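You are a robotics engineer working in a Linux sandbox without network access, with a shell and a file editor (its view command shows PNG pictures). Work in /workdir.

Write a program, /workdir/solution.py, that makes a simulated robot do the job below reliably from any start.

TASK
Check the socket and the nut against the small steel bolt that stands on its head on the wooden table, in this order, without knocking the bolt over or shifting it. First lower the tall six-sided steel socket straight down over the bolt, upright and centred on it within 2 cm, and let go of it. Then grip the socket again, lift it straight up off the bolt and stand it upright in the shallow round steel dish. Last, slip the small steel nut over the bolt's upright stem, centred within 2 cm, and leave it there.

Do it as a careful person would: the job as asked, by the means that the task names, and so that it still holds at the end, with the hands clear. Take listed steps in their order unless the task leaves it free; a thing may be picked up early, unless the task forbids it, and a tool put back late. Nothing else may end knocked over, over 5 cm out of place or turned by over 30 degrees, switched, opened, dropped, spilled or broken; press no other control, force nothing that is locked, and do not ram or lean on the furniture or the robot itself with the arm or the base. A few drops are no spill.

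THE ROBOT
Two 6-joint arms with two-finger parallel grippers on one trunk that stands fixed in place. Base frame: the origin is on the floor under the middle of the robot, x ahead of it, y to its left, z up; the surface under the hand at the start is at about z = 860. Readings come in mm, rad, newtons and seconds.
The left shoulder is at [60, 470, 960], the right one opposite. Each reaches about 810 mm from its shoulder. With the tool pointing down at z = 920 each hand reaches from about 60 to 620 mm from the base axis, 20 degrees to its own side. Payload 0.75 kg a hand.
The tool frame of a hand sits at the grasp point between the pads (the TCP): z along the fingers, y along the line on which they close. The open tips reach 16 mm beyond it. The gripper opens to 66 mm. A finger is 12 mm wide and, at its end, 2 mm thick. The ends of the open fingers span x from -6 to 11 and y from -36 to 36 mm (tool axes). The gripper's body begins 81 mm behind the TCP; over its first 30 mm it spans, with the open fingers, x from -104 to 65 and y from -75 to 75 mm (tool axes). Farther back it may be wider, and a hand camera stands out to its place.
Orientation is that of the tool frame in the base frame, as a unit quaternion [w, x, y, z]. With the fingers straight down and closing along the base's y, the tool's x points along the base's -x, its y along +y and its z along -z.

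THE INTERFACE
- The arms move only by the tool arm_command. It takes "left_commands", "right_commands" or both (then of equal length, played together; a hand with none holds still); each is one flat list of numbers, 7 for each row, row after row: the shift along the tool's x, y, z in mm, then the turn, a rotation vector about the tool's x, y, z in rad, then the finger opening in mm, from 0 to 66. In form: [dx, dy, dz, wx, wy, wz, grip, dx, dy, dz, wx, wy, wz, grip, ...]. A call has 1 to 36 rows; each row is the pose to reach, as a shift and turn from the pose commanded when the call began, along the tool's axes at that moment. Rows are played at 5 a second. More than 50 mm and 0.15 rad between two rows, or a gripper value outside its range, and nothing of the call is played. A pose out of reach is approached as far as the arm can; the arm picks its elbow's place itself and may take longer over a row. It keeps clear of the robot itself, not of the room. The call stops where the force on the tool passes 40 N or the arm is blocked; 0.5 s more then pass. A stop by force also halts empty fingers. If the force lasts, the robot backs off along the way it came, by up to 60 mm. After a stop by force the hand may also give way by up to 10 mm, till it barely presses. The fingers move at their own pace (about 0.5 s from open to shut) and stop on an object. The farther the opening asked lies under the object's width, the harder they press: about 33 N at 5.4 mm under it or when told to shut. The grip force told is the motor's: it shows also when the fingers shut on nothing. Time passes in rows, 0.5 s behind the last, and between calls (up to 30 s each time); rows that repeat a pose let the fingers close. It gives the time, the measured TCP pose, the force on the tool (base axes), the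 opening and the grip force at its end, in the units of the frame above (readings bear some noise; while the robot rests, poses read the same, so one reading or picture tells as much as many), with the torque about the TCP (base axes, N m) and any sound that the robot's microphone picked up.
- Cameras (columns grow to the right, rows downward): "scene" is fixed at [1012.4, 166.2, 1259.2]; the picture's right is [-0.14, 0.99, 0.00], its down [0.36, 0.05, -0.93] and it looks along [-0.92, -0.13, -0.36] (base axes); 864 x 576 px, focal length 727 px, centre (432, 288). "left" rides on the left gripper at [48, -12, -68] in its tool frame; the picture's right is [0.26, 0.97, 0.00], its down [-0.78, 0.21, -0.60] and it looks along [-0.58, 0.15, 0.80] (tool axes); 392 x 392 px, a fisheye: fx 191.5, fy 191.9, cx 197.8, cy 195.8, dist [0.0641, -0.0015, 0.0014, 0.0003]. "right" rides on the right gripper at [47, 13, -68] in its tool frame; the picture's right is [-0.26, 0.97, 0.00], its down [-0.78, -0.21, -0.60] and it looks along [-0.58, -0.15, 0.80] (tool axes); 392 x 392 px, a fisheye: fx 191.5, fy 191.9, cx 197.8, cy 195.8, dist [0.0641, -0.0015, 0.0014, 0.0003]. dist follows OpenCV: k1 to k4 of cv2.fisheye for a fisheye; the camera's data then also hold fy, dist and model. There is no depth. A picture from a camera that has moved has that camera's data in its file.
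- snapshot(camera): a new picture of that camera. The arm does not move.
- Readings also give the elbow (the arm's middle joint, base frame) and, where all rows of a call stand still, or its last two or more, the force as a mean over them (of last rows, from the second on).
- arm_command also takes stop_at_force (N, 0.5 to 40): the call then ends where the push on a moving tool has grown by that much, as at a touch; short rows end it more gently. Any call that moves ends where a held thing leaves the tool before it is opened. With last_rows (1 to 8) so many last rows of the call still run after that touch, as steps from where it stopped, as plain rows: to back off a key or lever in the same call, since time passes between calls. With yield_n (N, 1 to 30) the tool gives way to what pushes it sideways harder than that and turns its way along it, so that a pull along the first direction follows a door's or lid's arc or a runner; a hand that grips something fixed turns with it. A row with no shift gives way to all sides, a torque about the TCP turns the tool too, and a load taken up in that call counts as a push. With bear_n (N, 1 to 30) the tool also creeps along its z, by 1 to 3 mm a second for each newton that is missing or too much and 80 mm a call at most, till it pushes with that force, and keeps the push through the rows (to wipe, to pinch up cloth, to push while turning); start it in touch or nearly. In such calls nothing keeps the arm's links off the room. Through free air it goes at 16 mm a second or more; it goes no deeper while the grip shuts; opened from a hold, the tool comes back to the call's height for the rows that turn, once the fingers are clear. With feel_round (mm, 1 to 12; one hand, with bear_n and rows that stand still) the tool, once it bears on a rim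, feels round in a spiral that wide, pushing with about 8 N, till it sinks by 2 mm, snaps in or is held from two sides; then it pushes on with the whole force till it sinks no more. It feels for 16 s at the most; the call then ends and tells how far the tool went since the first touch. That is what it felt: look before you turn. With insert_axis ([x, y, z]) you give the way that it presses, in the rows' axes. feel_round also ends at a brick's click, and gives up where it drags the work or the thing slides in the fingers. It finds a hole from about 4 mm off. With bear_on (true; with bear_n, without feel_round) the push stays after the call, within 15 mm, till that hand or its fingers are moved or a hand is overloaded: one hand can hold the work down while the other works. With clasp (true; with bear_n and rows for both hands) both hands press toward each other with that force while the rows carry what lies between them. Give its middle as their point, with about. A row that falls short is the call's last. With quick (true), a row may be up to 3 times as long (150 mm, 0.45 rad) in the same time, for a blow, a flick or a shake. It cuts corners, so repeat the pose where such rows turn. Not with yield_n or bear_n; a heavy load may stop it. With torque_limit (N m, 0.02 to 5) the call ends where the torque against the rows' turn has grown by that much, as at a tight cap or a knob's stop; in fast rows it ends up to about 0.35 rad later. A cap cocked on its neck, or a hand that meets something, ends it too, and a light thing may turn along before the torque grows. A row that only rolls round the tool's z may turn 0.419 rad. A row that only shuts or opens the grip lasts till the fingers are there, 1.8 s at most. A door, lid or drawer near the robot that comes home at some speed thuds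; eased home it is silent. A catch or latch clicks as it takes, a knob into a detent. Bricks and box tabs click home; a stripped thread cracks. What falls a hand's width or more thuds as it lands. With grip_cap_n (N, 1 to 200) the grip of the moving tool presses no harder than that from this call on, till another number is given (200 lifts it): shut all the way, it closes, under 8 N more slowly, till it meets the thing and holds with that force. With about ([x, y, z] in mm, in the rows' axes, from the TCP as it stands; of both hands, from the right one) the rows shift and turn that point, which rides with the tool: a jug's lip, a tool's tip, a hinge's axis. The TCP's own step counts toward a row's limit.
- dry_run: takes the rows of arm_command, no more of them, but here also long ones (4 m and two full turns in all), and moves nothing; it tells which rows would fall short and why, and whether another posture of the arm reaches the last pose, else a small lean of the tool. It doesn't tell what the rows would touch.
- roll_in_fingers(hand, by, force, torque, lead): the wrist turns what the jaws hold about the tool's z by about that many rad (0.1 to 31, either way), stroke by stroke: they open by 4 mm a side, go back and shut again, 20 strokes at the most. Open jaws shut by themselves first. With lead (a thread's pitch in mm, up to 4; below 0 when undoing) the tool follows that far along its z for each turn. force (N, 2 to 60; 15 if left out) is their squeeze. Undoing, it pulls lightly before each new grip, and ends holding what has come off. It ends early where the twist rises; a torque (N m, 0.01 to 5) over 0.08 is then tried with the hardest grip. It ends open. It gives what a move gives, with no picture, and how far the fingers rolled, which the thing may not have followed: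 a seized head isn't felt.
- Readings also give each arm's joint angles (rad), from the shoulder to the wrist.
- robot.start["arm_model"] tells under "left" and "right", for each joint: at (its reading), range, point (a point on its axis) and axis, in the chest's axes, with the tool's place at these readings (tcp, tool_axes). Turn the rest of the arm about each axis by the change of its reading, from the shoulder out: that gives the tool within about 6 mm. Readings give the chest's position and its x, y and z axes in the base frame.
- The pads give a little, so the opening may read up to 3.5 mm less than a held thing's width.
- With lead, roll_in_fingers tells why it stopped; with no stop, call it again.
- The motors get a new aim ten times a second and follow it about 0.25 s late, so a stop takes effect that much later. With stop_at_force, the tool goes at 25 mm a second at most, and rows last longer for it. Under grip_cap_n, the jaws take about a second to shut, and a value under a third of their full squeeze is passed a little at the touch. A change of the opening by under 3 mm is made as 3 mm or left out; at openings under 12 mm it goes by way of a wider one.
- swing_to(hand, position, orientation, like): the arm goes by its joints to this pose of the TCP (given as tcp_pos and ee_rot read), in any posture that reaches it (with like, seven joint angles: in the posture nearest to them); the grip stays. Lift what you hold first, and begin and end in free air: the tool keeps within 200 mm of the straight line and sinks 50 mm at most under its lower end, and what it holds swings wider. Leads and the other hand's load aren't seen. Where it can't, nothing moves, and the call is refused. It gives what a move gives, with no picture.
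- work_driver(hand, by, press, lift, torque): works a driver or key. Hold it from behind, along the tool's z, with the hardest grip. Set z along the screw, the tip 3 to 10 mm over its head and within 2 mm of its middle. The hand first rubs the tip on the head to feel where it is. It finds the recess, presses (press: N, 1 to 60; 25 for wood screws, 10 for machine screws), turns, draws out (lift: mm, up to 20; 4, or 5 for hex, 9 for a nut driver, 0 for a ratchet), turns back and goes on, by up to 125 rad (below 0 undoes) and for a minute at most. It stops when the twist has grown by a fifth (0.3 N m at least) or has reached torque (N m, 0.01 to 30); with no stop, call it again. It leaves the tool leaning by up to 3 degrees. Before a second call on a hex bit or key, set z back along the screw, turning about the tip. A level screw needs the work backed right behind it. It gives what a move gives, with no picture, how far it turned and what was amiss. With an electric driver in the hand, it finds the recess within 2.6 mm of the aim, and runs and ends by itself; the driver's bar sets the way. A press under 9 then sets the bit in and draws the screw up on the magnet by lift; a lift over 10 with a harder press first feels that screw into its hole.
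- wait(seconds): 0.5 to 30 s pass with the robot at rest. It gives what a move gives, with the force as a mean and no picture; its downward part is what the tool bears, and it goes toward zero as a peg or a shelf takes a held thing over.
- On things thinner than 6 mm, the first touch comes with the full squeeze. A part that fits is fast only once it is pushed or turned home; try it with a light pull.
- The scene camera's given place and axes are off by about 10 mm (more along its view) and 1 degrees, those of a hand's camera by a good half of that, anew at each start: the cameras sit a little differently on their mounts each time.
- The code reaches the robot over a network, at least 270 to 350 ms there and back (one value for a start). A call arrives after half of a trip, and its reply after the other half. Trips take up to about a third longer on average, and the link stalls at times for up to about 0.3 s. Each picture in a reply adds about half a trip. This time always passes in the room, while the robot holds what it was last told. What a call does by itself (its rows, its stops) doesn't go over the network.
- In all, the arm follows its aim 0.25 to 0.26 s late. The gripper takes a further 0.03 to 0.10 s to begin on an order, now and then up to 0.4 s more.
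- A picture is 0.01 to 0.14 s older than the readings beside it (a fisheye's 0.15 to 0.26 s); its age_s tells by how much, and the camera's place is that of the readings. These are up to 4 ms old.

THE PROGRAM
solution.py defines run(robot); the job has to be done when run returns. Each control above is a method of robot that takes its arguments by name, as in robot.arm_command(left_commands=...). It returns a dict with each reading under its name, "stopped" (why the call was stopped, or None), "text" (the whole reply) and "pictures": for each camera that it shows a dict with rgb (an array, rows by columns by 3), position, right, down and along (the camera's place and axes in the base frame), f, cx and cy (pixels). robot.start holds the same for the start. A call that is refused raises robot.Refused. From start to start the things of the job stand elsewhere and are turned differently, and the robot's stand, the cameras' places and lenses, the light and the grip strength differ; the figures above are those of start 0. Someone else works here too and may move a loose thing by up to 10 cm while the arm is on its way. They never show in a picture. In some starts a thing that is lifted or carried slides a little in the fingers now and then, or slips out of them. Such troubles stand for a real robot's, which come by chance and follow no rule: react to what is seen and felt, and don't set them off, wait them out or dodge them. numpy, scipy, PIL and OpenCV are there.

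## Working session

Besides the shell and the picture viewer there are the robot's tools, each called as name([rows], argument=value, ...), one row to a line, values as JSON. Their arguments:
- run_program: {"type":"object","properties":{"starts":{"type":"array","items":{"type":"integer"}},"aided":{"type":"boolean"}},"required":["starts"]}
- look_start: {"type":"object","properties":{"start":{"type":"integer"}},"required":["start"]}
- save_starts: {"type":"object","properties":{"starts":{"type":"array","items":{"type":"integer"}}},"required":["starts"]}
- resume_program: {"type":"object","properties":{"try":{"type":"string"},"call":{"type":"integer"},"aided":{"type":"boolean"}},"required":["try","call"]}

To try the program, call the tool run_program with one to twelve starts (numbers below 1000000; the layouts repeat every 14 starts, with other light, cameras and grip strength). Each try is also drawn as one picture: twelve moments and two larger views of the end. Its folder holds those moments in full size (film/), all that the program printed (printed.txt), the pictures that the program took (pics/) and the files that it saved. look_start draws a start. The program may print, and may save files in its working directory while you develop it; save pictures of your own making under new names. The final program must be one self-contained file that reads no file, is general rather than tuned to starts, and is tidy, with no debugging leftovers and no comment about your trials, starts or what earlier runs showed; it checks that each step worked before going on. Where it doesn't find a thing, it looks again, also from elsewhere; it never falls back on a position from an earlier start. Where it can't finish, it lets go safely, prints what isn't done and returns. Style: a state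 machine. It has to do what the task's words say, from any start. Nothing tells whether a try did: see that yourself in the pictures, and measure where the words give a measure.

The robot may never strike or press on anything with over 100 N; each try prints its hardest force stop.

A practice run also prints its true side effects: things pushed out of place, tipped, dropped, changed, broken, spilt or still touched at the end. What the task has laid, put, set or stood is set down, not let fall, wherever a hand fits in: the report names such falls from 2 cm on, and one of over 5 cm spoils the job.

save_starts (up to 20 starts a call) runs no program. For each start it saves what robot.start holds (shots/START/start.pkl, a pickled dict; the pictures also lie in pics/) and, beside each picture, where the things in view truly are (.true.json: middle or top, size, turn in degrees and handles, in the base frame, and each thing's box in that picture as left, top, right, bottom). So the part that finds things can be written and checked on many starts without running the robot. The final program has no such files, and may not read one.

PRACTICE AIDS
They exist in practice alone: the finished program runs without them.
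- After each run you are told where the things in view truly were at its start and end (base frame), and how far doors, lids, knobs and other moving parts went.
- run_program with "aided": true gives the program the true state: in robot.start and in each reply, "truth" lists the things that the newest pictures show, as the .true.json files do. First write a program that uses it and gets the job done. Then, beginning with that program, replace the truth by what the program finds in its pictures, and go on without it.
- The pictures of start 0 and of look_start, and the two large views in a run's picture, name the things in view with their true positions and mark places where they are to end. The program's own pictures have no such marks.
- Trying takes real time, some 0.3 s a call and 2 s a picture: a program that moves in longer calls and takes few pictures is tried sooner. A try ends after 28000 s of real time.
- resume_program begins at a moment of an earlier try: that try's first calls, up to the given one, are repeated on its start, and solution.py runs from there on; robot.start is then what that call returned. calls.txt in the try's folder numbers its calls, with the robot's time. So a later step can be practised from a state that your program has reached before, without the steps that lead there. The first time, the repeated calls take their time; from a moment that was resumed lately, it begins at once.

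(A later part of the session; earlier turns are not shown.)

```bash
cd /workdir && cat src/f_job.py src/b_survey.py
```

```text
# ---------------------------------------------------------------- the job

class Step:
    """Puts a thing on a target, to rest at `level`. At the height `entry` the two must line up within `fit`,
    and where the fit is close, with their six sides parallel."""

    def __init__(self, words, thing, target, level, entry=None, fit=None):
        self.words, self.thing, self.target, self.level, self.entry, self.fit = words, thing, target, level, entry, fit
        self.close = fit is not None and fit < 0.5


STEPS = [Step("lower the socket over the bolt", SOCKET, BOLT, 0.0, BOLT.head, 0.7),
         Step("stand the socket in the dish", SOCKET, DISH, DISH.floor),
         Step("slip the nut over the bolt", NUT, BOLT, BOLT.head, BOLT.height, 0.25)]
THINGS = (DISH, SOCKET, NUT, BOLT)
MOST_TROUBLES, MOST_SURVEYS = 14, 4


class Job:
    """The state machine. Each state does its part, checks it and returns the next state;
    a Trouble raised in any of them leads to `recover`."""

    def __init__(self, robot):
        self.places, self.guesses, self.to_do = {}, {}, list(STEPS)
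        self.hands = [Hand(robot, hand, self.places) for hand in ("right", "left")]
        self.hand = self.unable = self.azimuth = self.views = None
        self.surveys = self.troubles = self.misses = 0

    @property
    def step(self):
        return self.to_do[0]

    def use(self, hand):
        """Makes this the working hand, with the other one out of the way."""
        if self.hand not in (None, hand):
            self.hand.move_over(self.hand.parked())
        self.hand = hand
        return hand

    def turns(self):
        """The azimuths at which the thing may go on its target."""
        target = self.places[self.step.target]
        return flats(target) if self.step.close else self.hand.any_turn(target.p)

    def begin(self):
        for hand in self.hands:
            hand.travel(hand.parked())
        return self.survey

    def survey(self):
        """Looks over the whole table, and lists where each missing thing may be."""
        if self.surveys == MOST_SURVEYS:
            return self.finish
        views = {}
        for hand in self.hands:
            self.use(hand)
            if self.surveys:
                hand.move_over(hand.parked())
            views[hand] = hand.survey_table(self.surveys % 3)
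        for shape in [shape for shape in THINGS if shape not in self.places]:
            forms = (shape, FALLEN) if shape is SOCKET and self.surveys else (shape,)
            found = sorted((guess for hand in self.hands for form in forms for guess in
                            hand.candidates(form, views[hand], np.array([450.0, 60 * hand.side]), 290.0)), key=first)
            best = found[-1][1]
            self.guesses[shape] = [best] + [place for _, place in found if across(place, best) > 60][-1:]
            note("guesses", shape.name, np.array(self.guesses[shape])[:, :2].round().tolist(), np.array([f[0] for f in found[:-5:-1]]))
            self.next_guess(shape)
        self.surveys += 1
        return self.find

    def next_guess(self, shape):
        if shape not in self.places and self.guesses[shape]:
            self.places[shape] = standing(self.guesses[shape].pop(0), 0.0)
        return shape in self.places

    def find(self):
        """Chooses the hand for the step, and has it look closely at the target and the thing."""
        thing, target = self.step.thing, self.step.target
        if not (self.next_guess(thing) and self.next_guess(target)):
            return self.survey
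        ends = np.array([self.places[thing].p, self.places[target].p])
        hand = self.use(min(self.hands, key=lambda h: across(ends, h.kin.shoulder).max()
                            - 30 * (h is self.hand) + 500 * (h is self.unable)))
        if across(*ends) > 30:
            hand.inspect(target)
            self.guesses[target] = []
        form = hand.inspect(thing)
        self.guesses[thing] = []
        return {SEATED: self.verify, FALLEN: self.finish}.get(form, self.take)

    def take(self):
        hand, step = self.hand, self.step
        hand.pick(step.thing, *hand.plan_grasp(step.thing, step.target, self.turns()))
        hand.lift_clear()
        hand.look_holding()
        return self.bring

    def bring(self):
        self.azimuth, self.views = self.hand.bring_to(self.step.target, self.turns())
        return self.line_up

    def line_up(self):
        """Centres the thing over the target, and gets it past the place where the two must fit."""
        hand, step = self.hand, self.step
        target = self.places[step.target]
        if step.close:
            twist = np.radians((0, 3, -3, 0, 6, -6)[self.misses % 6])
            self.azimuth += wrap(flats(target)[0] - self.azimuth, np.pi / 3) + twist
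        over = step.target.height + step.thing.margin
        for height in (over,) if step.close else (over, step.level + 13):
            hand.travel(hand.holding_at(target.p + UP * height, self.azimuth), 6.0)
            hand.look_holding()
            target = hand.confirm(step.target, self.views)
        if step.entry is None or hand.thread(target.p + UP * step.entry, step.fit, 8 if step.close else 3):
            return self.set_down
        self.misses += 1
        hand.lift_clear()
        if self.misses % 3 == 0:
            raise Trouble(f"the {step.thing.name} does not go over the {step.target.name}")
        return self.bring

    def set_down(self):
        hand, step = self.hand, self.step
        if hand.lower(self.places[step.target].p + UP * step.level, hand.held.p, 0.8) > 3:
            hand.look()
            if hand.lower(self.places[step.target].p + UP * step.level, hand.held.p, 0.8) > 3:
                raise Trouble(f"the {step.thing.name} does not come to rest on the {step.target.name}")
        hand.release()
        return self.verify

    def verify(self):
        """Checks in a new picture that the thing stands upright where it belongs."""
        hand, step = self.hand, self.step
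        target = self.places[step.target].p
        self.places[step.thing].p[2] = target[2] + step.level
        off = across(hand.confirm(step.thing, [hand.look()], SEATED if step.thing is NUT else None).p, target)
        if off > (25 if step.target is DISH else 6):
            raise Trouble(f"the {step.thing.name} stands {off:.0f} mm off the {step.target.name}")
        print(f"Done: {step.words} ({off:.1f} mm off centre).")
        self.to_do.pop(0)
        self.unable, self.misses = None, 0
        return self.find if self.to_do else self.finish

    def recover(self):
        """Frees the hand, so that the step can begin again."""
        hand = self.hand
        if hand.load:
            hand.put_aside()
        hand.back_off()
        return self.find if self.guesses else self.survey

    def finish(self):
        hand = self.hand
        if hand.load:
            hand.lower(np.r_[hand.carried().p[:2], TABLE_Z], hand.held.p, 0.5)
            hand.release()
        hand.back_off()
        hand.move_over(hand.parked())

    def after(self, trouble):
        """The state that follows a trouble."""
        print(f"Trouble: {trouble}.")
        self.hand = hand = self.hand or self.hands[0]
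        note("TROUBLE", trouble, hand.tool().p)
        self.troubles += 1
        if isinstance(trouble, Slipped) and hand.load:
            self.places[hand.load] = standing(np.r_[hand.carried().p[:2], TABLE_Z], 0.0)
            hand.load = None
        if isinstance(trouble, OutOfReach):
            self.unable = hand
        if self.troubles > MOST_TROUBLES + 2:
            return None
        return self.recover if self.troubles < MOST_TROUBLES else self.finish

    def run(self):
        state = self.begin
        while state:
            note_state(self, state)
            try:
                state = state()
            except Trouble as trouble:
                state = self.after(trouble)
        for step in self.to_do:
            print(f"Not done: {step.words}.")


def run(robot):
    Job(robot).run()


# ---------------------------------------------------------------- where the hand truly is

# The outline of a fingertip as the hand camera sees it, in the tool's axes, y counted from the pad.
FINGER = np.array([[18.4, 17.0, -25.0], [9.9, -0.1, 16.0], [0.2, -0.6, 15.0], [-13.6, 3.1, -25.0]])


class View:
    """A picture of a hand camera, with the camera's pose over the table."""

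    def __init__(self, picture, lens, q, gap, pose):
        self.lens, self.q, self.gap, self.pose = lens, q, gap, pose
        rgb = np.asarray(picture["rgb"], np.float32)
        self.image, self.grey = blur(rgb, 0.6), np.log(rgb.mean(2) + 8)
        self.free = np.pad(lens.all_rays[4:-4, 4:-4, 2] > 0.5, 4).astype(np.uint8)      # where the room is in sight
        self.wood, self.located = self.free, False

    def project(self, points):
        return self.lens.project(self.pose.inner(points))

    def cast(self, rays, z=TABLE_Z):
        """Where rays of the camera meet the level z."""
        rays = rays @ self.pose.R.T
        return self.pose.p + rays * ((z - self.pose.p[2]) / np.minimum(rays[..., 2:], -1e-3))

    def height(self):
        return self.pose.p[2] - TABLE_Z

    def shows(self, pixels):
        """Which of these places lie inside the picture and clear of the fingers."""
        return sample(self.free, pixels.reshape(1, -1, 2), cv2.INTER_NEAREST).reshape(pixels.shape[:-1]) > 0

    def cover(self, mask, points, margin):
        """Clears in the mask what the hull of these points hides."""
        if (self.pose.inner(points)[:, 2] > 0).all():
            hull = cv2.convexHull(self.project(points).round().astype(np.int32))
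            cv2.fillConvexPoly(mask, hull, 0)
            cv2.polylines(mask, [hull], True, 0, 2 * margin + 1)

    def hide_fingers(self, mount):
        front, tip, heel, back = FINGER + [0, self.gap / 2, 0]
        corners = [[45, front[1] + 70, -40], front + [10, 8, -10], front, tip, heel, back, back + [-50, -2, -45]]
        line = pieces(corners, 6, 0.0).reshape(-1, 3)
        for side in (1, -1):
            outline = self.lens.project(mount.inner(line * [1, side, 1]))
            beyond = self.lens.centre + [[side * 400, 400], [side * 400, 0]]
            outline = np.vstack([outline, beyond]).round().astype(np.int32)
            cv2.fillPoly(self.free, [outline], 0)
            cv2.polylines(self.free, [outline], True, 0, 5)

    def find_wood(self):
        """Marks the pixels that show the bare table: those of its prevailing colour."""
        colour = blur(np.log(self.image + 8), 0.8)
        traits = [colour.mean(2), colour[..., 0] - colour[..., 2],
                  colour[..., 1] - (colour[..., 0] + colour[..., 2]) / 2]
        slope = self.lens.all_rays @ self.pose.R[2]
        usable = (self.free > 0) & (slope < -0.3)
        warm = usable & (traits[1] > 0.15) & (traits[0] > np.log(45))
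        if warm.sum() < 500:
            self.wood = np.zeros_like(self.free)
            return
        light, warmth, green = [t - np.median(t[warm]) for t in traits]
        wood = usable & (abs(warmth) < 0.18) & (abs(green) < 0.06) & (light > -0.6) & (light < 0.5)
        wood = cv2.morphologyEx(wood.astype(np.uint8), cv2.MORPH_CLOSE, np.ones((5, 5), np.uint8))
        self.wood = cv2.erode(wood, np.ones((7, 7), np.uint8))


def grain(image, mask, sigma):
    """The fine pattern of an image inside a mask, without its shading and with even contrast."""
    def mean(values, s):
        return blur(values * mask, s) / (blur(mask, s) + 1e-3)
    mask = mask.astype(np.float32)
    image = image - (image * mask).sum() / (mask.sum() + 1e-6)
    pattern = mean(image, sigma) - mean(image, 3 * sigma)
    return pattern / np.sqrt(mean(pattern * pattern, 6 * sigma) + 1e-5) * mask


class Tie:
    """Spots of the table's grain that two views share."""

    PATCH = 20

    def __init__(self, a, b, sigma):
        self.a, self.b = a, b = (a, b) if a.height() > b.height() else (b, a)
        where = b.project(a.cast(a.lens.all_rays))
        mask = a.wood & sample(b.wood, where, cv2.INTER_NEAREST)
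        first = grain(a.grey, mask, sigma)
        second = grain(sample(b.grey, where, cv2.INTER_CUBIC), mask, sigma)
        mask = cv2.erode(mask, np.ones((5, 5), np.uint8)).astype(np.float32)
        n = self.PATCH
        rows, columns = mask.shape[0] // n, mask.shape[1] // n

        def total(values):
            return (values * mask)[:rows * n, :columns * n].reshape(rows, n, columns, n).sum((1, 3)).ravel()
        g, h = np.gradient(first)[::-1], np.gradient(second)[::-1]
        area = total(1.0)
        likeness = total(first * second) / np.sqrt(total(first ** 2) * total(second ** 2) + 1e-6)
        H = np.array([[total(g[i] * h[j] + g[j] * h[i]) / 2 for j in (0, 1)] for i in (0, 1)]).transpose(2, 0, 1)
        pull = np.array([total((g[i] + h[i]) / 2 * (first - second)) for i in (0, 1)]).T
        noise = total((first - second) ** 2) / (area + 1) + 0.02
        middle = np.array([total(a.lens.pixels[..., i]) for i in (0, 1)]).T / (area[:, None] + 1e-6)
        self.overlap = int((area > n * n / 2).sum())
        keep = (area > n * n / 2) & (likeness > 0.4)
        strength, directions = np.linalg.eigh(H[keep])
        strength = np.maximum(strength, 1e-3)
        shift = np.clip(np.einsum("nij,ni->nj", directions, pull[keep]) / strength, -3 * sigma, 3 * sigma)
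        spread = np.sqrt(noise[keep, None] * 10 * sigma ** 2 / strength + 0.05 ** 2)
        middle = middle[keep]
        self.ray_a = a.lens.rays(middle)
        self.ray_b = unit(b.pose.inner(a.cast(a.lens.rays(middle + np.einsum("nij,nj->ni", directions, shift)))))
        per_ray = np.stack([a.lens.project(self.ray_a + 1e-4 * e) - a.lens.project(self.ray_a - 1e-4 * e)
                            for e in np.eye(3)], -1) / 2e-4
        self.weight = (directions / spread[:, None, :]).transpose(0, 2, 1) @ per_ray

    def equations(self):
        """The spots' misfits, weighted against outliers, and their change with both poses."""
        spots = self.b.cast(self.ray_b)
        from_a, from_b = spots - self.a.pose.p, spots - self.b.pose.p
        G = self.weight @ self.a.pose.R.T / np.linalg.norm(from_a, axis=1)[:, None, None]
        misfit = np.einsum("nij,nj->ni", G, from_a)
        G = G - misfit[:, :, None] * (from_a / (from_a ** 2).sum(1, keepdims=True))[:, None]
        onto = G.copy()
        onto[:, :, 2] -= np.einsum("nij,nj->ni", G, from_b) / from_b[:, 2:]
        J = np.concatenate([-G, np.cross(G, from_a[:, None]), onto, -np.cross(onto, from_b[:, None])], -1)
        size = (misfit ** 2).sum(1)
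        trust = 1 / np.sqrt(1 + size / max(4.0, 2 * np.median(size)))
        return (misfit * trust[:, None]).ravel(), (J * trust[:, None, None]).reshape(-1, 12)


class Survey:
    """Locates one hand's camera over the table from the wood's grain, picture by picture,
    and learns from that how the arm's true pose differs from its readings."""

    # joint offsets (6), give of the joints under their load (3), shift and turn of the camera's mount (6)
    SPREAD = np.r_[[0.025] * 6, [0.006] * 3, [5.0] * 3, [0.008] * 3]
    SCATTER = np.r_[[0.4] * 3, [0.0015] * 3]

    def __init__(self, kinematics, picture):
        self.kin, self.lens = kinematics, Lens(picture)
        self.given_mount = kinematics.tool.inverse() * picture_pose(picture)
        self.errors, self.expected = np.zeros(len(self.SPREAD)), np.zeros(len(self.SPREAD))
        self.spread = self.SPREAD.copy()
        self.views, self.ties = [], []
        self.seen_mount = None          # the camera's pose in the tool's axes, as the fingertips show it

    def mount(self):
        return self.given_mount + self.errors[9:]

    def loads(self, q):
        """How far the hand stands out from each bending joint: a measure of that joint's load."""
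        tool, axes, points = self.kin.chain(q)
        loads = np.zeros((6, 3))
        for column, (joint, lever) in enumerate(((1, 500.0), (2, 400.0), (4, 100.0))):
            loads[joint, column] = np.cross(tool.outer(-80 * UP) - points[joint], -UP) @ axes[joint] / lever
        return loads

    def true_angles(self, q):
        return q + self.errors[:6] + self.loads(q) @ self.errors[6:9]

    def modelled(self, q):
        return self.kin.pose(self.true_angles(q)) * self.mount()

    def camera(self, q):
        """The camera's pose at the joint readings q: the model, put right by the latest view."""
        if not self.views:
            return self.modelled(q)
        latest = self.views[-1]
        return self.modelled(q) + (latest.pose - self.modelled(latest.q))

    def tool(self, q):
        return self.camera(q) * (self.seen_mount or self.mount()).inverse()

    def find_fingers(self, view):
        """Works out how the camera sits on the hand from the outline of the open fingers."""
        corners = FINGER + [0, view.gap / 2, 0]
        wire = np.concatenate([pieces(corners[:2], 6, 0.05), pieces(corners[1:3], 2, 0.2),
                               pieces(corners[2:], 5, 0.05)])
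        wire = np.concatenate([wire[:, ::-1], wire * [1, -1, 1]])
        shifts = lattice(*[np.arange(-18.0, 19.0, 2.0)] * 3)
        ends = self.lens.project(self.given_mount.inner(wire - shifts[:, None, None]))
        score = np.clip(edge_score(blur(np.log(view.image + 8), 1.9), ends, True), -0.05, 0.08).mean(1)

        def outline(x):
            return [(view.image, self.lens.project((self.given_mount + x).inner(wire)), True, np.ones(len(wire), bool))]
        x, met = fit_outline(outline, np.r_[shifts[score.argmax()], 0, 0, 0], [6.0] * 3 + [0.006] * 3, (5, 4, 3, 2, 2))
        if met > 0.85:
            self.seen_mount = self.given_mount + x
            self.expected[9:], self.spread[9:] = x, [0.7] * 3 + [0.003] * 3

    def adjust(self, ties, rounds):
        """Least squares over all camera poses and the arm's errors."""
        n = 6 * len(self.views)
        slots = {id(view): np.arange(6) + 6 * i for i, view in enumerate(self.views)}
        own = np.arange(len(self.errors)) + n
        for _ in range(rounds):
            H, g = np.zeros((own[-1] + 1,) * 2), np.zeros(own[-1] + 1)

            def add(misfit, J, slot):
                H[np.ix_(slot, slot)] += J.T @ J
                g[slot] += J.T @ misfit
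            add((self.errors - self.expected) / self.spread, np.diag(1 / self.spread), own)
            for view in self.views:
                q = self.true_angles(view.q)
                tool, J = self.kin.pose(q), self.kin.jacobian(q, self.mount().p)
                J = np.hstack([np.eye(6), -J, -J @ self.loads(view.q), -np.kron(np.eye(2), tool.R)])
                add((view.pose - tool * self.mount()) / self.SCATTER, J / self.SCATTER[:, None],
                    np.r_[slots[id(view)], own])
            for tie in ties:
                add(*tie.equations(), np.r_[slots[id(tie.a)], slots[id(tie.b)]])
            step = -np.linalg.solve(H, g)
            self.errors += step[n:]
            for view in self.views:
                view.pose = view.pose + step[slots[id(view)]]

    def slide_into_place(self, view, other):
        """Shifts a new view to where its grain matches that of an earlier one; gives the match's strength."""
        cell = max(view.height(), other.height()) / 150
        middle = sum(v.cast(unit(np.array([0.0, -0.45, 1.0]))) for v in (view, other)) / 2
        steps = (np.arange(256) - 128) * cell
        plane = middle + np.dstack(np.meshgrid(steps, steps) + (np.zeros((256, 256)),))

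        def spectra(v):
            where = v.project(plane)
            mask = sample(v.wood, where, cv2.INTER_NEAREST).astype(np.float32)
            pattern = grain(sample(v.grey, where), mask, 1.2)
            whitened = np.gradient(pattern, axis=0)
            return np.fft.rfft2(pattern), np.fft.rfft2(whitened / (whitened.std() + 1e-6) * pattern.std()), np.fft.rfft2(mask)
        fixed, start, reach, best = spectra(other), view.pose, min(int(20 / cell), 40), (0.0, view.pose)
        for lift in np.array([0, -0.02, 0.02, -0.04, 0.04]) * view.height():
            view.pose = start + UP * lift
            plain, fine, area = [np.roll(np.fft.irfft2(f * m.conj()), (reach, reach), (0, 1))[:2 * reach + 1, :2 * reach + 1]
                                 for f, m in zip(fixed, spectra(view))]
            score = (plain + fine) / 2 / (area + 1000)
            row, column = np.unravel_index(score.argmax(), score.shape)
            if score.max() > best[0]:
                best = score.max(), view.pose + [(column - reach) * cell, (row - reach) * cell, 0]
        view.pose = best[1]
        return best[0]

    def partners(self, view):
        """Up to four earlier views near this one, from different places."""
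        def distance(other):
            return np.linalg.norm(other.pose.p - view.pose.p) / min(other.height(), view.height())
        chosen = []
        for other in sorted(self.views, key=distance):
            if all(np.linalg.norm(other.pose.p - c.pose.p) > 0.25 * c.height() for c in chosen):
                chosen.append(other)
        return chosen[:4]

    def add(self, picture, q, gap, bodies=()):
        """Takes in a picture made at rest and locates it; `bodies` are the hulls of things known to be there."""
        view = View(picture, self.lens, q, gap, self.camera(q))
        if self.seen_mount is None and gap > 45:
            self.find_fingers(view)
        if self.seen_mount is not None:
            view.hide_fingers(self.seen_mount)
        view.find_wood()
        for body in bodies:
            view.cover(view.wood, body, 4)
        partners = self.partners(view)
        self.views.append(view)
        if not partners:
            return view
        before = self.errors.copy(), [v.pose for v in self.views]
        if self.slide_into_place(view, partners[0]) < 0.15:
            view.pose = before[1][-1]
        for sigma, count in ((2.0, 1), (1.5, 2), (1.1, 4), (1.1, 4)):
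            ties = [Tie(view, other, sigma) for other in partners[:count]]
            overlap = sum(tie.overlap for tie in ties)
            ties = [tie for tie in ties if len(tie.ray_a) >= 8]
            self.adjust(self.ties + ties, 2)
        view.located = sum(len(tie.ray_a) for tie in ties) >= max(12, 0.4 * overlap)
        if view.located:
            self.ties += ties
        else:
            self.errors = before[0]
            for v, pose in zip(self.views, before[1]):
                v.pose = pose
        return view


class Ground:
    """How high the clutter on the table may stand: space is empty where the table was seen through it.
    A view shows the table where its grain is that of another view."""

    CORNER, FINE, CELL = np.array([100.0, -500.0]), 1.25, 10.0
    SIZE = (700, 1000)

    def __init__(self):
        xs, ys = [start + np.arange(0.0, size, self.FINE) for start, size in zip(self.CORNER, self.SIZE)]
        self.table = lattice(xs, ys, [TABLE_Z]).reshape(len(xs), len(ys), 3)
        levels = TABLE_Z + np.arange(0.0, 200.0, self.CELL)
        self.points = lattice(xs[::8], ys[::8], levels).reshape(-1, len(levels), 3)
        self.empty = np.zeros(self.points.shape[:2], bool)
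        self.patterns = []

    def add(self, view):
        where = view.project(self.table)
        wood = sample(view.wood, where, cv2.INTER_NEAREST)
        pattern, bare = grain(sample(view.grey, where), wood, 1.0), np.zeros_like(wood)
        power = blur(pattern ** 2, 5) + 0.15
        for eye, other, other_power in self.patterns[:5] + self.patterns[5:][-3:]:
            if np.linalg.norm(eye - view.pose.p) > 35:
                alike = (blur(pattern * other, 5) > 0.5 * np.sqrt(power * other_power)).astype(np.uint8)
                alike = cv2.morphologyEx(alike, cv2.MORPH_OPEN, np.ones((13, 13), np.uint8))
                self.carve(eye, alike)
                bare |= alike
        self.carve(view.pose.p, bare)
        self.patterns.append((view.pose.p, pattern, power))

    def carve(self, eye, bare):
        rays = self.points - eye
        spots = eye[:2] + rays[..., :2] * (TABLE_Z - eye[2]) / np.minimum(rays[..., 2:], -1e-3)
        self.empty |= sample(bare, (spots - self.CORNER)[..., ::-1] / self.FINE, cv2.INTER_NEAREST) > 0

    def clear(self, shape, pose):
        """Notes that nothing but this thing of the job stands there."""
        self.empty[across(self.points[:, 0], pose.p) < shape.radius + 25] = True

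    def heights(self, places):
        """The height of each cell, a cell wider than seen, with these things of the job at their places."""
        heights = np.cumprod(~self.empty, axis=1).sum(1) * self.CELL
        cells = self.points[:, 0]
        heights[cells[:, 0] < np.percentile(cells[self.empty[:, 0], 0], 1) + self.CELL] = 0.0    # before the table's edge
        for shape, pose in places.items():
            near = across(cells, pose.p) < shape.radius + self.CELL
            heights[near] = np.maximum(heights[near], pose.p[2] - TABLE_Z + shape.height)
        return cv2.dilate(heights.reshape(int(self.SIZE[0] / self.CELL), -1), np.ones((3, 3), np.uint8))

    def open_spot(self, heights, near):
        """The nearest place on the table with room around it."""
        table = self.empty[:, 0].reshape(heights.shape) & (heights == 0)
        room = cv2.distanceTransform(table.astype(np.uint8), cv2.DIST_L2, 5).ravel() * self.CELL
        return self.points[np.argmin(across(self.points[:, 0], near) + 10 * np.maximum(45 - room, 0)), 0]

    def under(self, heights, points):
        """The level of whatever stands under each point."""
        cell = np.round((points[..., :2] - self.CORNER) / self.CELL).astype(int)
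        cell = np.clip(cell, 0, np.array(heights.shape) - 1)
        return TABLE_Z + heights[cell[..., 0], cell[..., 1]]
```

```bash
cd /workdir && cat src/a_geom.py src/c_things.py src/rec.py src/z_dev.py
```

```text
import cv2
import numpy as np
from scipy.ndimage import maximum_filter1d
from scipy.spatial.transform import Rotation

TABLE_Z = 860.0
UP = np.array([0.0, 0.0, 1.0])
JOINTS = [0, 1, 3, 4, 5, 6]          # the six real ones among the seven joint readings


# ---------------------------------------------------------------- geometry

def turn(vector):
    return Rotation.from_rotvec(vector).as_matrix()


def turn_vector(matrix):
    return Rotation.from_matrix(matrix).as_rotvec()


def unit(v):
    return v / np.linalg.norm(v, axis=-1, keepdims=True)


def wrap(angle, period=2 * np.pi):
    return (angle + period / 2) % period - period / 2


class Pose:
    """A frame: its origin p and the matrix R whose columns are its axes."""

    def __init__(self, p, R):
        self.p, self.R = np.array(p, float), np.array(R, float)

    @staticmethod
    def from_axes(p, axes):
        return Pose(p, Rotation.from_matrix(np.array(axes, float).T).as_matrix())

    def __mul__(self, other):
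        return Pose(self.p + self.R @ other.p, self.R @ other.R)

    def __sub__(self, other):
        """Shift and turn, along the outer axes, that take `other` to this pose."""
        return np.r_[self.p - other.p, turn_vector(self.R @ other.R.T)]

    def __add__(self, step):
        step = np.asarray(step, float)
        return Pose(self.p + step[:3], turn(step[3:]) @ self.R if len(step) > 3 else self.R)

    def inverse(self):
        return Pose(-self.R.T @ self.p, self.R.T)

    def outer(self, points):
        return points @ self.R.T + self.p

    def inner(self, points):
        return (points - self.p) @ self.R


def pointing(azimuth, lean):
    """The tool's axes with the fingers down, leaning by `lean` toward the azimuth, and closing across it."""
    return turn(UP * azimuth) @ turn([0.0, np.pi - lean, 0.0])


def standing(foot, yaw):
    return Pose(foot, turn(UP * yaw))


def heading(vector):
    return np.arctan2(vector[1], vector[0])


def across(a, b):
    """The level distance between two places."""
    return np.linalg.norm((a - b)[..., :2], axis=-1)


class Kinematics:
    """The chain of one arm, as the robot describes it."""

    def __init__(self, start, hand):
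        model = start["arm_model"][hand]
        chest = Pose.from_axes(np.round(start["chest position"]), start["chest axes"])
        self.at = np.array(model["at"])[JOINTS]
        self.limits = np.array(model["range"])[JOINTS]
        self.points = chest.outer(np.array(model["point"])[JOINTS])
        self.axes = unit(np.array(model["axis"])[JOINTS] @ chest.R.T)
        self.tool = chest * Pose.from_axes(model["tcp"], model["tool_axes"])
        self.shoulder = self.points[1]

    def chain(self, q):
        """The tool's pose and the joints' axes and points at the angles q."""
        link, axes, points = Pose(np.zeros(3), np.eye(3)), [], []
        for axis, point, R in zip(self.axes, self.points, turn(self.axes * (q - self.at)[:, None])):
            axes.append(link.R @ axis)
            points.append(link.outer(point))
            link = link * Pose(point - R @ point, R)
        return link * self.tool, np.array(axes), np.array(points)

    def pose(self, q):
        return self.chain(q)[0]

    def jacobian(self, q, point=np.zeros(3)):
        """How a point of the tool shifts and turns with each joint."""
        tool, axes, points = self.chain(q)
        return np.vstack([np.cross(axes, tool.outer(point) - points).T, axes.T])

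    def solve(self, goal, q, forward=None):
        """Joint angles near q that bring the tool to the goal; None where it is out of reach."""
        forward, q = forward or self.pose, np.array(q, float)
        for _ in range(60):
            miss = goal - forward(q)
            if np.abs(miss[:3]).max() < 0.01 and np.abs(miss[3:]).max() < 2e-5:
                return q
            step = np.linalg.lstsq(self.jacobian(q), miss, rcond=None)[0]
            q = np.clip(q + step * min(1.0, 0.3 / np.abs(step).max()), *self.limits.T)
        return None

    def fuse(self, tool, q, turn_noise):
        """The joint angles that agree best with their coarse readings q and the read tool pose."""
        weight = np.r_[[10.0] * 3, [1 / turn_noise] * 3]
        A = np.vstack([self.jacobian(q) * weight[:, None], np.eye(6) / 0.0008])
        return q + np.linalg.lstsq(A, np.r_[(tool - self.pose(q)) * weight, np.zeros(6)], rcond=None)[0]


class Lens:
    """The fisheye of a hand camera."""

    def __init__(self, picture):
        self.f = np.array([picture["f"], picture["fy"]])
        self.centre = np.array([picture["cx"], picture["cy"]]) - 0.5
        self.k = np.array(picture["dist"])
        rows, columns = np.shape(picture["rgb"])[:2]
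        self.pixels = np.dstack(np.meshgrid(np.arange(columns), np.arange(rows))).astype(float)
        self.all_rays = self.rays(self.pixels).astype(np.float32)

    def stretch(self, angle):
        a = angle * angle
        return 1 + a * (self.k[0] + a * (self.k[1] + a * (self.k[2] + a * self.k[3])))

    def project(self, points):
        r = np.hypot(points[..., 0], points[..., 1]) + 1e-9
        angle = np.arctan2(r, points[..., 2])
        return points[..., :2] * (angle * self.stretch(angle) / r)[..., None] * self.f + self.centre

    def rays(self, pixels):
        m = (pixels - self.centre) / self.f
        r = np.linalg.norm(m, axis=-1, keepdims=True) + 1e-9
        angle = r
        for _ in range(10):
            angle = r / self.stretch(angle)
        return np.concatenate([m * np.sin(angle) / r, np.cos(angle)], -1)


def blur(image, sigma):
    return cv2.GaussianBlur(image, (0, 0), sigma)


def sample(image, pixels, how=cv2.INTER_LINEAR):
    """The image at these places (an array of rows by columns by 2)."""
    return cv2.remap(image, pixels.astype(np.float32), None, how)


def picture_pose(picture):
    return Pose.from_axes(picture["position"], [picture["right"], picture["down"], picture["along"]])


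# ---------------------------------------------------------------- the things of the job

PAD = np.array([4.3, 0.0, 11.0])          # the point between the pads that is put on a thing's axis
TOE = np.array([9.9, 0.0, 16.0])          # the lowest corner of a leaning fingertip


def ring(radius, z, count):
    angles = np.arange(count + 1) * 2 * np.pi / count
    return np.column_stack([radius * np.cos(angles), radius * np.sin(angles), np.full(count + 1, z)])


def hexagon(across_flats, z):
    return ring(across_flats / np.sqrt(3), z, 6)[:, [1, 0, 2]][::-1]


def circle(radius, z, count):
    return pieces(ring(radius / np.cos(np.pi / count) ** (2 / 3), z, count), 1, 0.0)


def facing(ends, eye):
    """How far the upright side under each piece is turned toward the eye."""
    middle = ends.mean(1)
    return (unit(middle * [1, 1, 0]) * unit(eye - middle)).sum(1)


def rim_score(views, plane, rim, sigma, dark=False):
    """How clearly a level rim (in pieces), or a dark patch within it, shows about each point of a level grid of 1 mm."""
    total, middles = np.zeros((2,) + plane.shape[:2], np.float32), rim.mean(1)
    for view in views:
        where = view.project(plane + UP * middles[0, 2])
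        seen = cv2.erode(sample(view.free, where, cv2.INTER_NEAREST), None).astype(np.float32)
        slope = np.gradient(blur(sample(view.grey, where, cv2.INTER_CUBIC), sigma))
        for middle, (x, y) in zip(middles, normals(rim[..., :2]).astype(np.float32)):
            out, along = x * slope[0] + y * slope[1], x * slope[1] - y * slope[0]
            edge = np.sqrt(abs(out)) * (np.sign(out) if dark else 1) - np.sqrt(abs(along))
            shift = np.float32([[1, 0, -middle[1]], [0, 1, -middle[0]]])
            total += [cv2.warpAffine(part, shift, seen.shape[::-1]) for part in (seen * edge, seen)]
    return total[0] / (total[1] + 1.5 * len(rim))


def glint_score(views, plane, heights):
    """How much more contrast than bare wood shows at these heights over each point of a level grid of 1 mm."""
    total, seen = 0.0, 0.0
    for view in views:
        grey = view.image.mean(2)
        grey = np.log(grey + np.median(grey[view.free > 0]))
        contrast = np.sqrt(blur(abs(grey - blur(grey, 2.5)), 0.8))
        contrast /= np.percentile(contrast[view.free > 0], 30)
        for z in heights:
            where = view.project(plane[::2, ::2] + UP * z)
            free = sample(view.free, where, cv2.INTER_NEAREST)
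            total, seen = total + free * (sample(contrast, where) - 1), seen + free
    return cv2.resize((total / (seen + len(heights))).astype(np.float32), plane.shape[1::-1])


def apart(score, radius):
    """The score less the highest one found `radius` away: high where a thing stands by itself."""
    return score - cv2.dilate(score, cv2.circle(np.zeros((2 * radius + 1,) * 2, np.uint8), (radius, radius), radius, 1))


class Shape:
    """A thing in its own frame: the origin is the middle of its foot and z points up.
    edges(eye) gives the pieces of its outline, which of them border on a dark hole and which are in sight.
    clue(views, plane) scores each point of a level grid of 1 mm: about 1 where the thing stands in plain sight."""

    turns = np.radians(np.arange(0.0, 60.0, 5.0))

    def __init__(self, name, width, height):
        self.name, self.width, self.height = name, width, height
        self.radius = width / np.sqrt(3)

    def body(self):
        return np.vstack([ring(self.radius + 1, z, 12) for z in (0.0, self.height)])


class Prism(Shape):
    """A six-sided piece of steel with a dark hole in its top and a dark bore in its foot."""

    def __init__(self, name, width, height, bore, grip_height):
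        super().__init__(name, width, height)
        self.hole, self.bore, self.grip_height = 0.45 * width, bore, grip_height
        self.margin = 8 + height / 10          # room kept under it when carried

    def grasp(self, lean):
        """Its pose in the tool's axes when it is gripped across two flats at this lean."""
        R = pointing(0.0, lean)
        return Pose(np.r_[-(R @ PAD)[:2], self.grip_height - (R @ TOE)[2]], R).inverse()

    def clue(self, views, plane):
        return (rim_score(views, plane, circle(0.525 * self.width, self.height, 16), 0.95)
                + rim_score(views, plane, circle(0.525 * self.hole, self.height, 16), 0.8, dark=True)) / 0.3

    def edges(self, eye, turned=0.05):
        holes = [pieces(hexagon(self.hole, self.height)[::-1], 1, 0.15), pieces(hexagon(self.bore, 0.0), 1, 0.15)]
        top, foot = pieces(hexagon(self.width, self.height), 2), pieces(hexagon(self.width, 0.0), 2)
        corners = np.stack([hexagon(self.width, z)[:6] for z in (0.0, self.height)], 1)
        upright = pieces(corners, int(self.height / 20) + 1, 0.2).reshape(-1, 2, 3)
        above, below = unit(eye - UP * self.height)[2] > 0.2, unit(eye)[2] < -0.2
        in_sight = np.r_[[above] * 6, [below] * 6, above | (facing(top, eye) > 0), below | (facing(foot, eye) > 0.25),
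                         facing(upright, eye) > turned]
        ends = np.concatenate([*holes, top, foot, upright])
        return ends, np.arange(len(ends)) < 12, in_sight


class Fallen(Shape):
    """A prism on its side. Here the origin is under its middle, and x runs from its foot to its top."""

    turns = np.radians(np.arange(0.0, 360.0, 2.0))

    def __init__(self, prism):
        super().__init__("fallen " + prism.name, prism.width, prism.width)
        self.prism = prism
        self.inside = Pose([-prism.height / 2, 0.0, prism.width / 2], turn([0.0, np.pi / 2, 0.0]) @ turn(UP * np.pi / 6))

    def clue(self, views, plane):
        x, y, z = self.prism.height / 2, self.width / 2, self.width / 2 + self.radius / 2
        ridge = pieces([[-x, 0, z + self.radius / 2], [x, 0, z + self.radius / 2]], 5, 0.0)
        border = pieces([[x, y, z], [-x, y, z], [-x, -y, z], [x, -y, z], [x, y, z]], 3, 0.0)
        score = np.max([sum(rim_score(views, plane, rim @ turn(UP * yaw).T, 1.3) for rim in (ridge, border, border))
                        for yaw in self.turns[:90:4]], 0)
        return apart(score, 50) / 0.28

    def edges(self, eye):
        ends, rising, in_sight = self.prism.edges(self.inside.inner(eye), -0.35)
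        ends = self.inside.outer(ends)
        return ends, rising, in_sight & (ends[..., 2].max(1) > 1)


class Bolt(Shape):
    """Stands on its head. Its flat tip and the head's bevel make true edges; the shiny sides do not."""

    head, tip = 6.5, 7.8

    def clue(self, views, plane):
        return apart(glint_score(views, plane, np.arange(4.0, self.height, 6.0)), 20) / 2.2

    def past_stem(self, ends, eye):
        """Which pieces the stem does not hide from the eye."""
        middle = ends.mean(1)
        ray = eye - middle
        nearest = -(middle * ray)[:, :2].sum(1) / (ray[:, :2] ** 2).sum(1)
        nearest = np.clip(nearest, 0, (self.height - middle[:, 2]) / ray[:, 2])
        return np.linalg.norm((middle + ray * nearest[:, None])[:, :2], axis=1) > self.tip / 2 + 1

    def edges(self, eye):
        corners = np.stack([hexagon(self.width - 2.9, self.head), hexagon(self.width, self.head - 1.3)])
        head = np.concatenate([*pieces(corners, 2, 0.08), *pieces(corners[:, :6].swapaxes(0, 1), 1, 0.1)])
        turned = facing(head, eye) > np.repeat([-1.0, 0.1], [12, 18])
        ends = np.concatenate([circle(self.tip / 2, self.height, 10), head])
        return ends, np.zeros(len(ends), bool), np.r_[[True] * 10, self.past_stem(head, eye) & turned]


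class Seated(Shape):
    """The nut on the bolt's head, partly hidden by the stem."""

    def edges(self, eye):
        ends, rising, in_sight = NUT.edges(eye)
        return ends, rising, in_sight & ~rising & BOLT.past_stem(ends + UP * BOLT.head, eye + UP * BOLT.head)


class Dish(Shape):
    turns = [0.0]
    floor = 4.0

    def __init__(self, name, width, height):
        super().__init__(name, width, height)
        self.radius = width / 2

    def clue(self, views, plane):
        return rim_score(views, plane, circle(self.radius, self.height, 32), 1.6) / 0.12

    def edges(self, eye):
        return circle(self.radius, self.height, 36), np.zeros(36, bool), np.ones(36, bool)


SOCKET = Prism("socket", 27.0, 64.0, 21.0, 32.0)
NUT = Prism("nut", 19.0, 9.5, 8.5, 1.8)
BOLT = Bolt("bolt", 16.0, 31.6)
DISH = Dish("dish", 109.0, 26.0)
SEATED = Seated("nut on the bolt", NUT.width, NUT.height)
FALLEN = Fallen(SOCKET)


def likely_places(shape, views, middle, reach):
    """Scores and places, best first, where the shape may stand within `reach` of the middle."""
    steps = np.arange(-reach - shape.radius, reach + shape.radius)
    plane = (np.r_[middle[:2], TABLE_Z] + lattice(steps, steps, [0.0])).reshape(len(steps), -1, 3)
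    score = shape.clue(views, plane)
    peaks = np.argwhere(score == cv2.dilate(score, np.ones((21, 21), np.uint8)))
    best = tuple(peaks[np.argsort(-score[tuple(peaks.T)])[:8]].T)
    return list(zip(score[best], plane[best]))


def outline_in(view, shape, pose):
    ends, rising, in_sight = shape.edges(pose.inner(view.pose.p))
    ends = view.project(pose.outer(ends))
    return view.image, ends, rising, in_sight & view.shows(ends).all(1)


def best_place(shape, views, near, radius, step):
    """The place and turn, on a grid about `near`, at which the shape's outline meets the most edges."""
    shifts = lattice(*[np.arange(-radius, radius + 0.01, step)] * 2, [0.0])
    turns = shape.turns[::3] if step > 0.5 else shape.turns
    score = np.zeros((len(turns), len(shifts)))
    for view in views:
        for row, yaw in enumerate(turns):
            pose = standing(near, yaw)
            ends, rising, in_sight = shape.edges(pose.inner(view.pose.p))
            ends = pose.outer(ends[in_sight])
            middle = view.project(ends.mean(1) + shifts[:, None])
            half = np.diff(view.project(ends), axis=1) / 2 * [[-1], [1]]
            strength = edge_score(view.image, middle[:, :, None] + half, rising[in_sight])
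            seen = sample(view.free, middle, cv2.INTER_NEAREST)
            score[row] += (np.where(seen, np.sqrt(np.clip(strength, 0, 16)), 1.0) - 1.0).sum(1)
    row, column = np.unravel_index(score.argmax(), score.shape)
    return near + shifts[column], turns[row]


def measure(shape, views, near, radius):
    """The pose of the shape standing within `radius` of `near`, and the share of its outline that is seen."""
    if radius > 2:
        near, _ = best_place(shape, views, near, radius, max(0.75, shape.width / 50))
    near, yaw = best_place(shape, views, near, 1.5, 0.25)

    def outline(x):
        return [outline_in(view, shape, standing([x[0], x[1], near[2]], x[2])) for view in views]
    x, met = fit_outline(outline, [near[0], near[1], yaw], [1.0, 1.0, 0.05], (1.5, 1.0, 1.0))
    return standing([x[0], x[1], near[2]], x[2]), met


def measure_held(shape, view, tool, held, resting=False):
    """The pose of a thing between the fingers, in the tool's axes; the same `held` if it has not moved.
    Resting on the table it can only have shifted sideways; lifted, it can only have slid down and swung."""
    pivot = held.inner(PAD) * UP

    def shifted(x):
        return held * (Pose(pivot, np.eye(3)) + x) * Pose(-pivot, np.eye(3))

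    def outline(x):
        pose = shifted(x)
        ends, _, in_sight = shape.edges((tool * pose).inner(view.pose.p))
        ends = pose.outer(ends)
        between_pads = abs(ends[..., 1]).max(1) < view.gap / 2 - 0.3
        return [(view.image, view.project(tool.outer(ends)), False, in_sight & between_pads)]
    guess, spread = np.zeros(6), [0.5, 0.5, 0.02, 0.002, 0.003, 0.03]
    if not resting:
        tries = lattice([0.0], [0.0], np.arange(-0.7, 0.1, 0.01) * shape.height, [0.0], np.arange(-0.3, 0.31, 0.05), [0.0])
        in_sight = outline(guess)[0][3]
        ends = np.array([outline(x)[0][1][in_sight] for x in np.vstack([guess, tries])])
        score = np.sqrt(np.clip(edge_score(view.image, ends, False), 0, 16)).sum(1)
        spread = [0.05, 0.2, 0.5, 0.003, 0.02, 0.01]
        if score.max() > 1.15 * score[0]:
            guess, spread = tries[score[1:].argmax()], [0.5, 0.3, 1.0, 0.01, 0.05, 0.02]
    x, met = fit_outline(outline, guess, spread, (2.0, 1.5, 1.0))
    note("held", shape.name, x, met)
    return shifted(x) if resting or abs(x[2]) > 0.8 or abs(x[4]) > 0.04 else held


class Recorder:
    def __init__(s, robot):
        s.r, s.start, s.Refused, s.tag = robot, robot.start, robot.Refused, None
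        s.log = [dict(name='start', args={}, rep=robot.start, tag=None)]
        s.known = {}; s.see(robot.start)
    def see(s, rep):
        for t in rep.get('truth', []): s.known[t['name']] = t
    def __getattr__(s, name):
        def call(**kw):
            rep = getattr(s.r, name)(**kw); s.log.append(dict(name=name, args=kw, rep=rep, tag=s.tag)); s.see(rep); return rep
        return call
    def save(s):
        import pickle
        pickle.dump(s.log, open('log.pkl', 'wb'))
np.set_printoptions(precision=2, suppress=True, linewidth=200)
def note(*a):
    def f(v):
        try: return np.round(np.array(v)*([1,1,1,1000,1000,1000] if np.shape(v)==(6,) else 1),2) if isinstance(v,(np.ndarray,float,tuple)) else v
        except Exception: return v
    print(*map(f,a),file=NOTES,flush=True)
NOTES=open('notes.txt','w')
NAMES={SOCKET:'deep plug socket',NUT:'nut',BOLT:'bolt',DISH:'parts dish'}
def note_state(job,state):
    r=job.hands[0].robot; r.tag=state.__name__
    note('==',state.__name__,len(r.log),job.hand and job.hand.hand,[(k[:4],[int(c) for c in t['centre']],t['tilt']) for k,t in r.known.items() if k in NAMES.values()])


def run(robot):
    robot = Recorder(robot)
    try: Job(robot).run()
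    finally: robot.save()
```

```bash
cd /workdir && cat replay.py t_map.py t_moved.py t_dips.py vw.py t_views.py; ls; ls runs | tail -20; du -sh runs; df -h . | tail -1
```

```text
"""replay(run_dir, hook): runs the run's own copy of the program (or solution.py) against the logged replies"""
import pickle,os,sys,numpy as np,cv2
from plot import grid
class End(BaseException): pass
class Replay:
    class Refused(Exception): pass
    def __init__(s,d): s.log=pickle.load(open(d+'/log.pkl','rb')); s.start=s.log[0]['rep']; s.k=0
    def __getattr__(s,name):
        def call(**kw):
            s.k+=1
            if s.k>=len(s.log) or s.log[s.k]['name']!=name: raise End
            return s.log[s.k]['rep']
        return call
def program(path):
    G={'__name__':'x'}; cwd=os.getcwd(); src=open(path).read(); os.chdir('/tmp'); exec(compile(src,path,'exec'),G); os.chdir(cwd); return G
def replay(d,G):
    r=Replay(d); job=G['Job'](G['Recorder'](r)); G['R']=r
    try: job.run()
    except End: pass
    return job
def draw(parts,size=220):
    out=[]; H=size/2
    for im,e,_,ok in parts:
        c=e.mean((0,1)); r=max(20,abs(e-c).max()*1.4); k=H/r; A=np.array([[k,0,H-k*c[0]],[0,k,H-k*c[1]]])
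        o=cv2.warpAffine(im[...,::-1].copy(),A,(size,size),flags=cv2.INTER_CUBIC); o=np.clip(255*(np.maximum(o,0)/np.percentile(o,99))**0.7,0,255).astype(np.uint8)
        for p,g in zip(e,ok):
            if g: cv2.line(o,*[tuple(np.round((A@np.r_[q,1])*16).astype(int)) for q in p],(0,255,0),1,cv2.LINE_AA,4)
        out.append(o)
    return out
np.set_printoptions(precision=2,suppress=True,linewidth=170)
"""python t_map.py run:call ... -> height maps of the working hand at that call"""
from replay import *
from multiprocessing import Pool
def one(a):
    d,k=a.split(':'); d='/workdir/runs/'+d; G=program(d+'/solution.py' if 'own' in sys.argv else '/workdir/solution.py'); G['print']=lambda *a,**k:0
    r=Replay(d); r.log=r.log[:int(k)]; os.chdir('/tmp'); job=G['Job'](G['Recorder'](r))
    try: job.run()
    except End: pass
    h=job.hand; H=h.ground.heights(job.places)[5:65,10:90]
    im=cv2.resize(cv2.applyColorMap((H*1.27).astype(np.uint8),cv2.COLORMAP_TURBO),None,fx=6,fy=6,interpolation=cv2.INTER_NEAREST)
    px=lambda p:(int((p[1]+405)*.6),int((p[0]-145)*.6))
    for n,t in h.robot.known.items():
        if 'size' in t and 'cap' not in n and t['size'][2]>8: cv2.circle(im,px(t['centre']),int(t['size'][0]*.3),(255,255,255),1); cv2.putText(im,'%d'%t['size'][2],px(t['centre']),0,.35,(255,255,255))
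    for p in h.tool().outer(G['hull'](h.gap)): cv2.circle(im,px(p),1,(0,0,0),-1)
    cv2.putText(im,a+' '+h.hand,(3,12),0,.45,(255,255,255)); return im
if __name__=='__main__':
    with Pool(2) as p: ims=p.map(one,[a for a in sys.argv[1:] if ':' in a])
    os.chdir('/workdir'); grid(ims,3,'pics/a.png')
"""python t_moved.py runs/X name...: when did these things move"""
import pickle,sys,numpy as np
L=pickle.load(open(sys.argv[1]+'/log.pkl','rb')); prev={}
for i,l in enumerate(L):
    for t in l['rep'].get('truth',[]):
        if any(n in t['name'] for n in sys.argv[2:]):
            c=np.array(t['centre']); p=prev.get(t['name'])
            if p is not None and (np.linalg.norm(c-p[0])>1.5 or abs(t['tilt']-p[1])>2):
                r=[x['rep'] for x in L[:i+1] if 'left_tcp_pos' in x['rep']][-1]
                print(i,'(since %d)'%p[2],l['tag'],t['name'],c,t['tilt'],'L',np.round(r['left_tcp_pos']),'R',np.round(r['right_tcp_pos'])); p=None
            prev[t['name']]=(c,t['tilt'],i) if p is None else (p[0],p[1],i)
import sys,re,glob
for f in sorted(sum([glob.glob(f'runs/{a}*/notes.txt') for a in sys.argv[1:]],[])):
    s=f[5:-10]+': '; nut=False
    for l in open(f):
        n=re.findall(r'-?\d+\.?\d*',l)
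        if l.startswith('plan'): nut='nut' in l; s+='\n  %s lean %s aside %s: '%(l.split()[1],n[2],n[3])
        if l.startswith('dip'): s+='(%.1f,%.1f,%.1f)'%tuple(map(float,n[:3]))
        if l.startswith('== line_up'): s+=' |'
        if l.startswith('== verify'): s+=' OK'
        if l.startswith('TROUBLE'): s+=' ['+l[8:34]+']' if 'reach' not in l else '.'
        if l.startswith('held') and abs(float(n[2]))>.8 : s+=' slid%s/%s'%(n[2],n[4])
    print(s)
from surveys import *
def views(d):
    V=pickle.load(open(f'/tmp/views_{d}.pkl','rb'))
    for e in V: e['v']=unpack2(e['view']); e['v'].free=np.pad(e['v'].free[4:-4,4:-4],4)
    return V
note=lambda *a:0
"""python t_views.py runs/NNN_startS -> /tmp/views_NNN_startS.pkl: every located view with tag, truth and places"""
from replay import *
def pack(v): return dict(image=v.image.round().astype(np.uint8),free=v.free,wood=v.wood,cam=(v.pose.p,v.pose.R),gap=v.gap,lens=v.lens.__dict__|{'pixels':0,'all_rays':0},located=v.located)
for d in sys.argv[1:]:
    os.chdir('/workdir'); G=program(d+'/solution.py'); out=[]
    look=G['Hand'].look
    def hook(self,*a,**k):
        v=look(self,*a,**k); r=self.robot
        out.append(dict(i=len(r.log)-1,hand=self.hand,tag=r.tag,view=pack(v),truth=dict(r.known),places={s.name:(p.p.copy(),p.R) for s,p in self.places.items()},
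            tool=(self.tool().p,self.tool().R),load=self.load and self.load.name,held=self.load and (self.held.p,self.held.R))); return v
    G['Hand'].look=hook; G['print']=lambda *a,**k:0
    r=Replay(d); os.chdir('/tmp')
    try: G['Job'](G['Recorder'](r)).run()
    except End: pass
    pickle.dump(out,open('/tmp/views_%s.pkl'%d[5:],'wb')); print(d,len(out))
an1.py
an2.py
an3.py
an4.py
an5.py
boltset.py
build.sh
cache
dev.py
exp1.py
exp10.py
exp11.py
exp12.py
exp13.py
exp14.py
exp15.py
exp16.py
exp2.py
exp3.py
exp5.py
exp6.py
exp7.py
exp8.py
exp9.py
explib.py
kin.py
notes.txt
pics
plot.py
rep.py
replay.py
runs
shots
solution.py
src
start0
summ.py
surveys.py
t_b.py
t_bias.py
t_dims.py
t_dip.py
t_dips.py
t_find.py
t_fing.py
t_first.py
t_ground.py
t_head.py
t_head2.py
t_head3.py
t_held.py
t_lens.py
t_log.py
t_map.py
t_mask.py
t_met.py
t_moved.py
t_n2.py
t_n3.py
t_n4.py
t_nudge.py
t_pics.py
t_post.py
t_right.py
t_scan.py
t_slip.py
t_things.py
t_views.py
t_vo.py
t_wood.py
t_x.py
t_y.py
t_yaw.py
t_yaw2.py
unp.py
vis0.py
vw.py
019_start9
020_start1
020_start10
020_start9
021_start1
021_start10
021_start9
022_start1
022_start10
022_start9
023_start1
023_start2
024_start0
024_start11
024_start12
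024_start13
024_start3
024_start4
024_start5
024_start6
2.0G	runs
/dev/vda        252G  5.1G   77G   7% /
```

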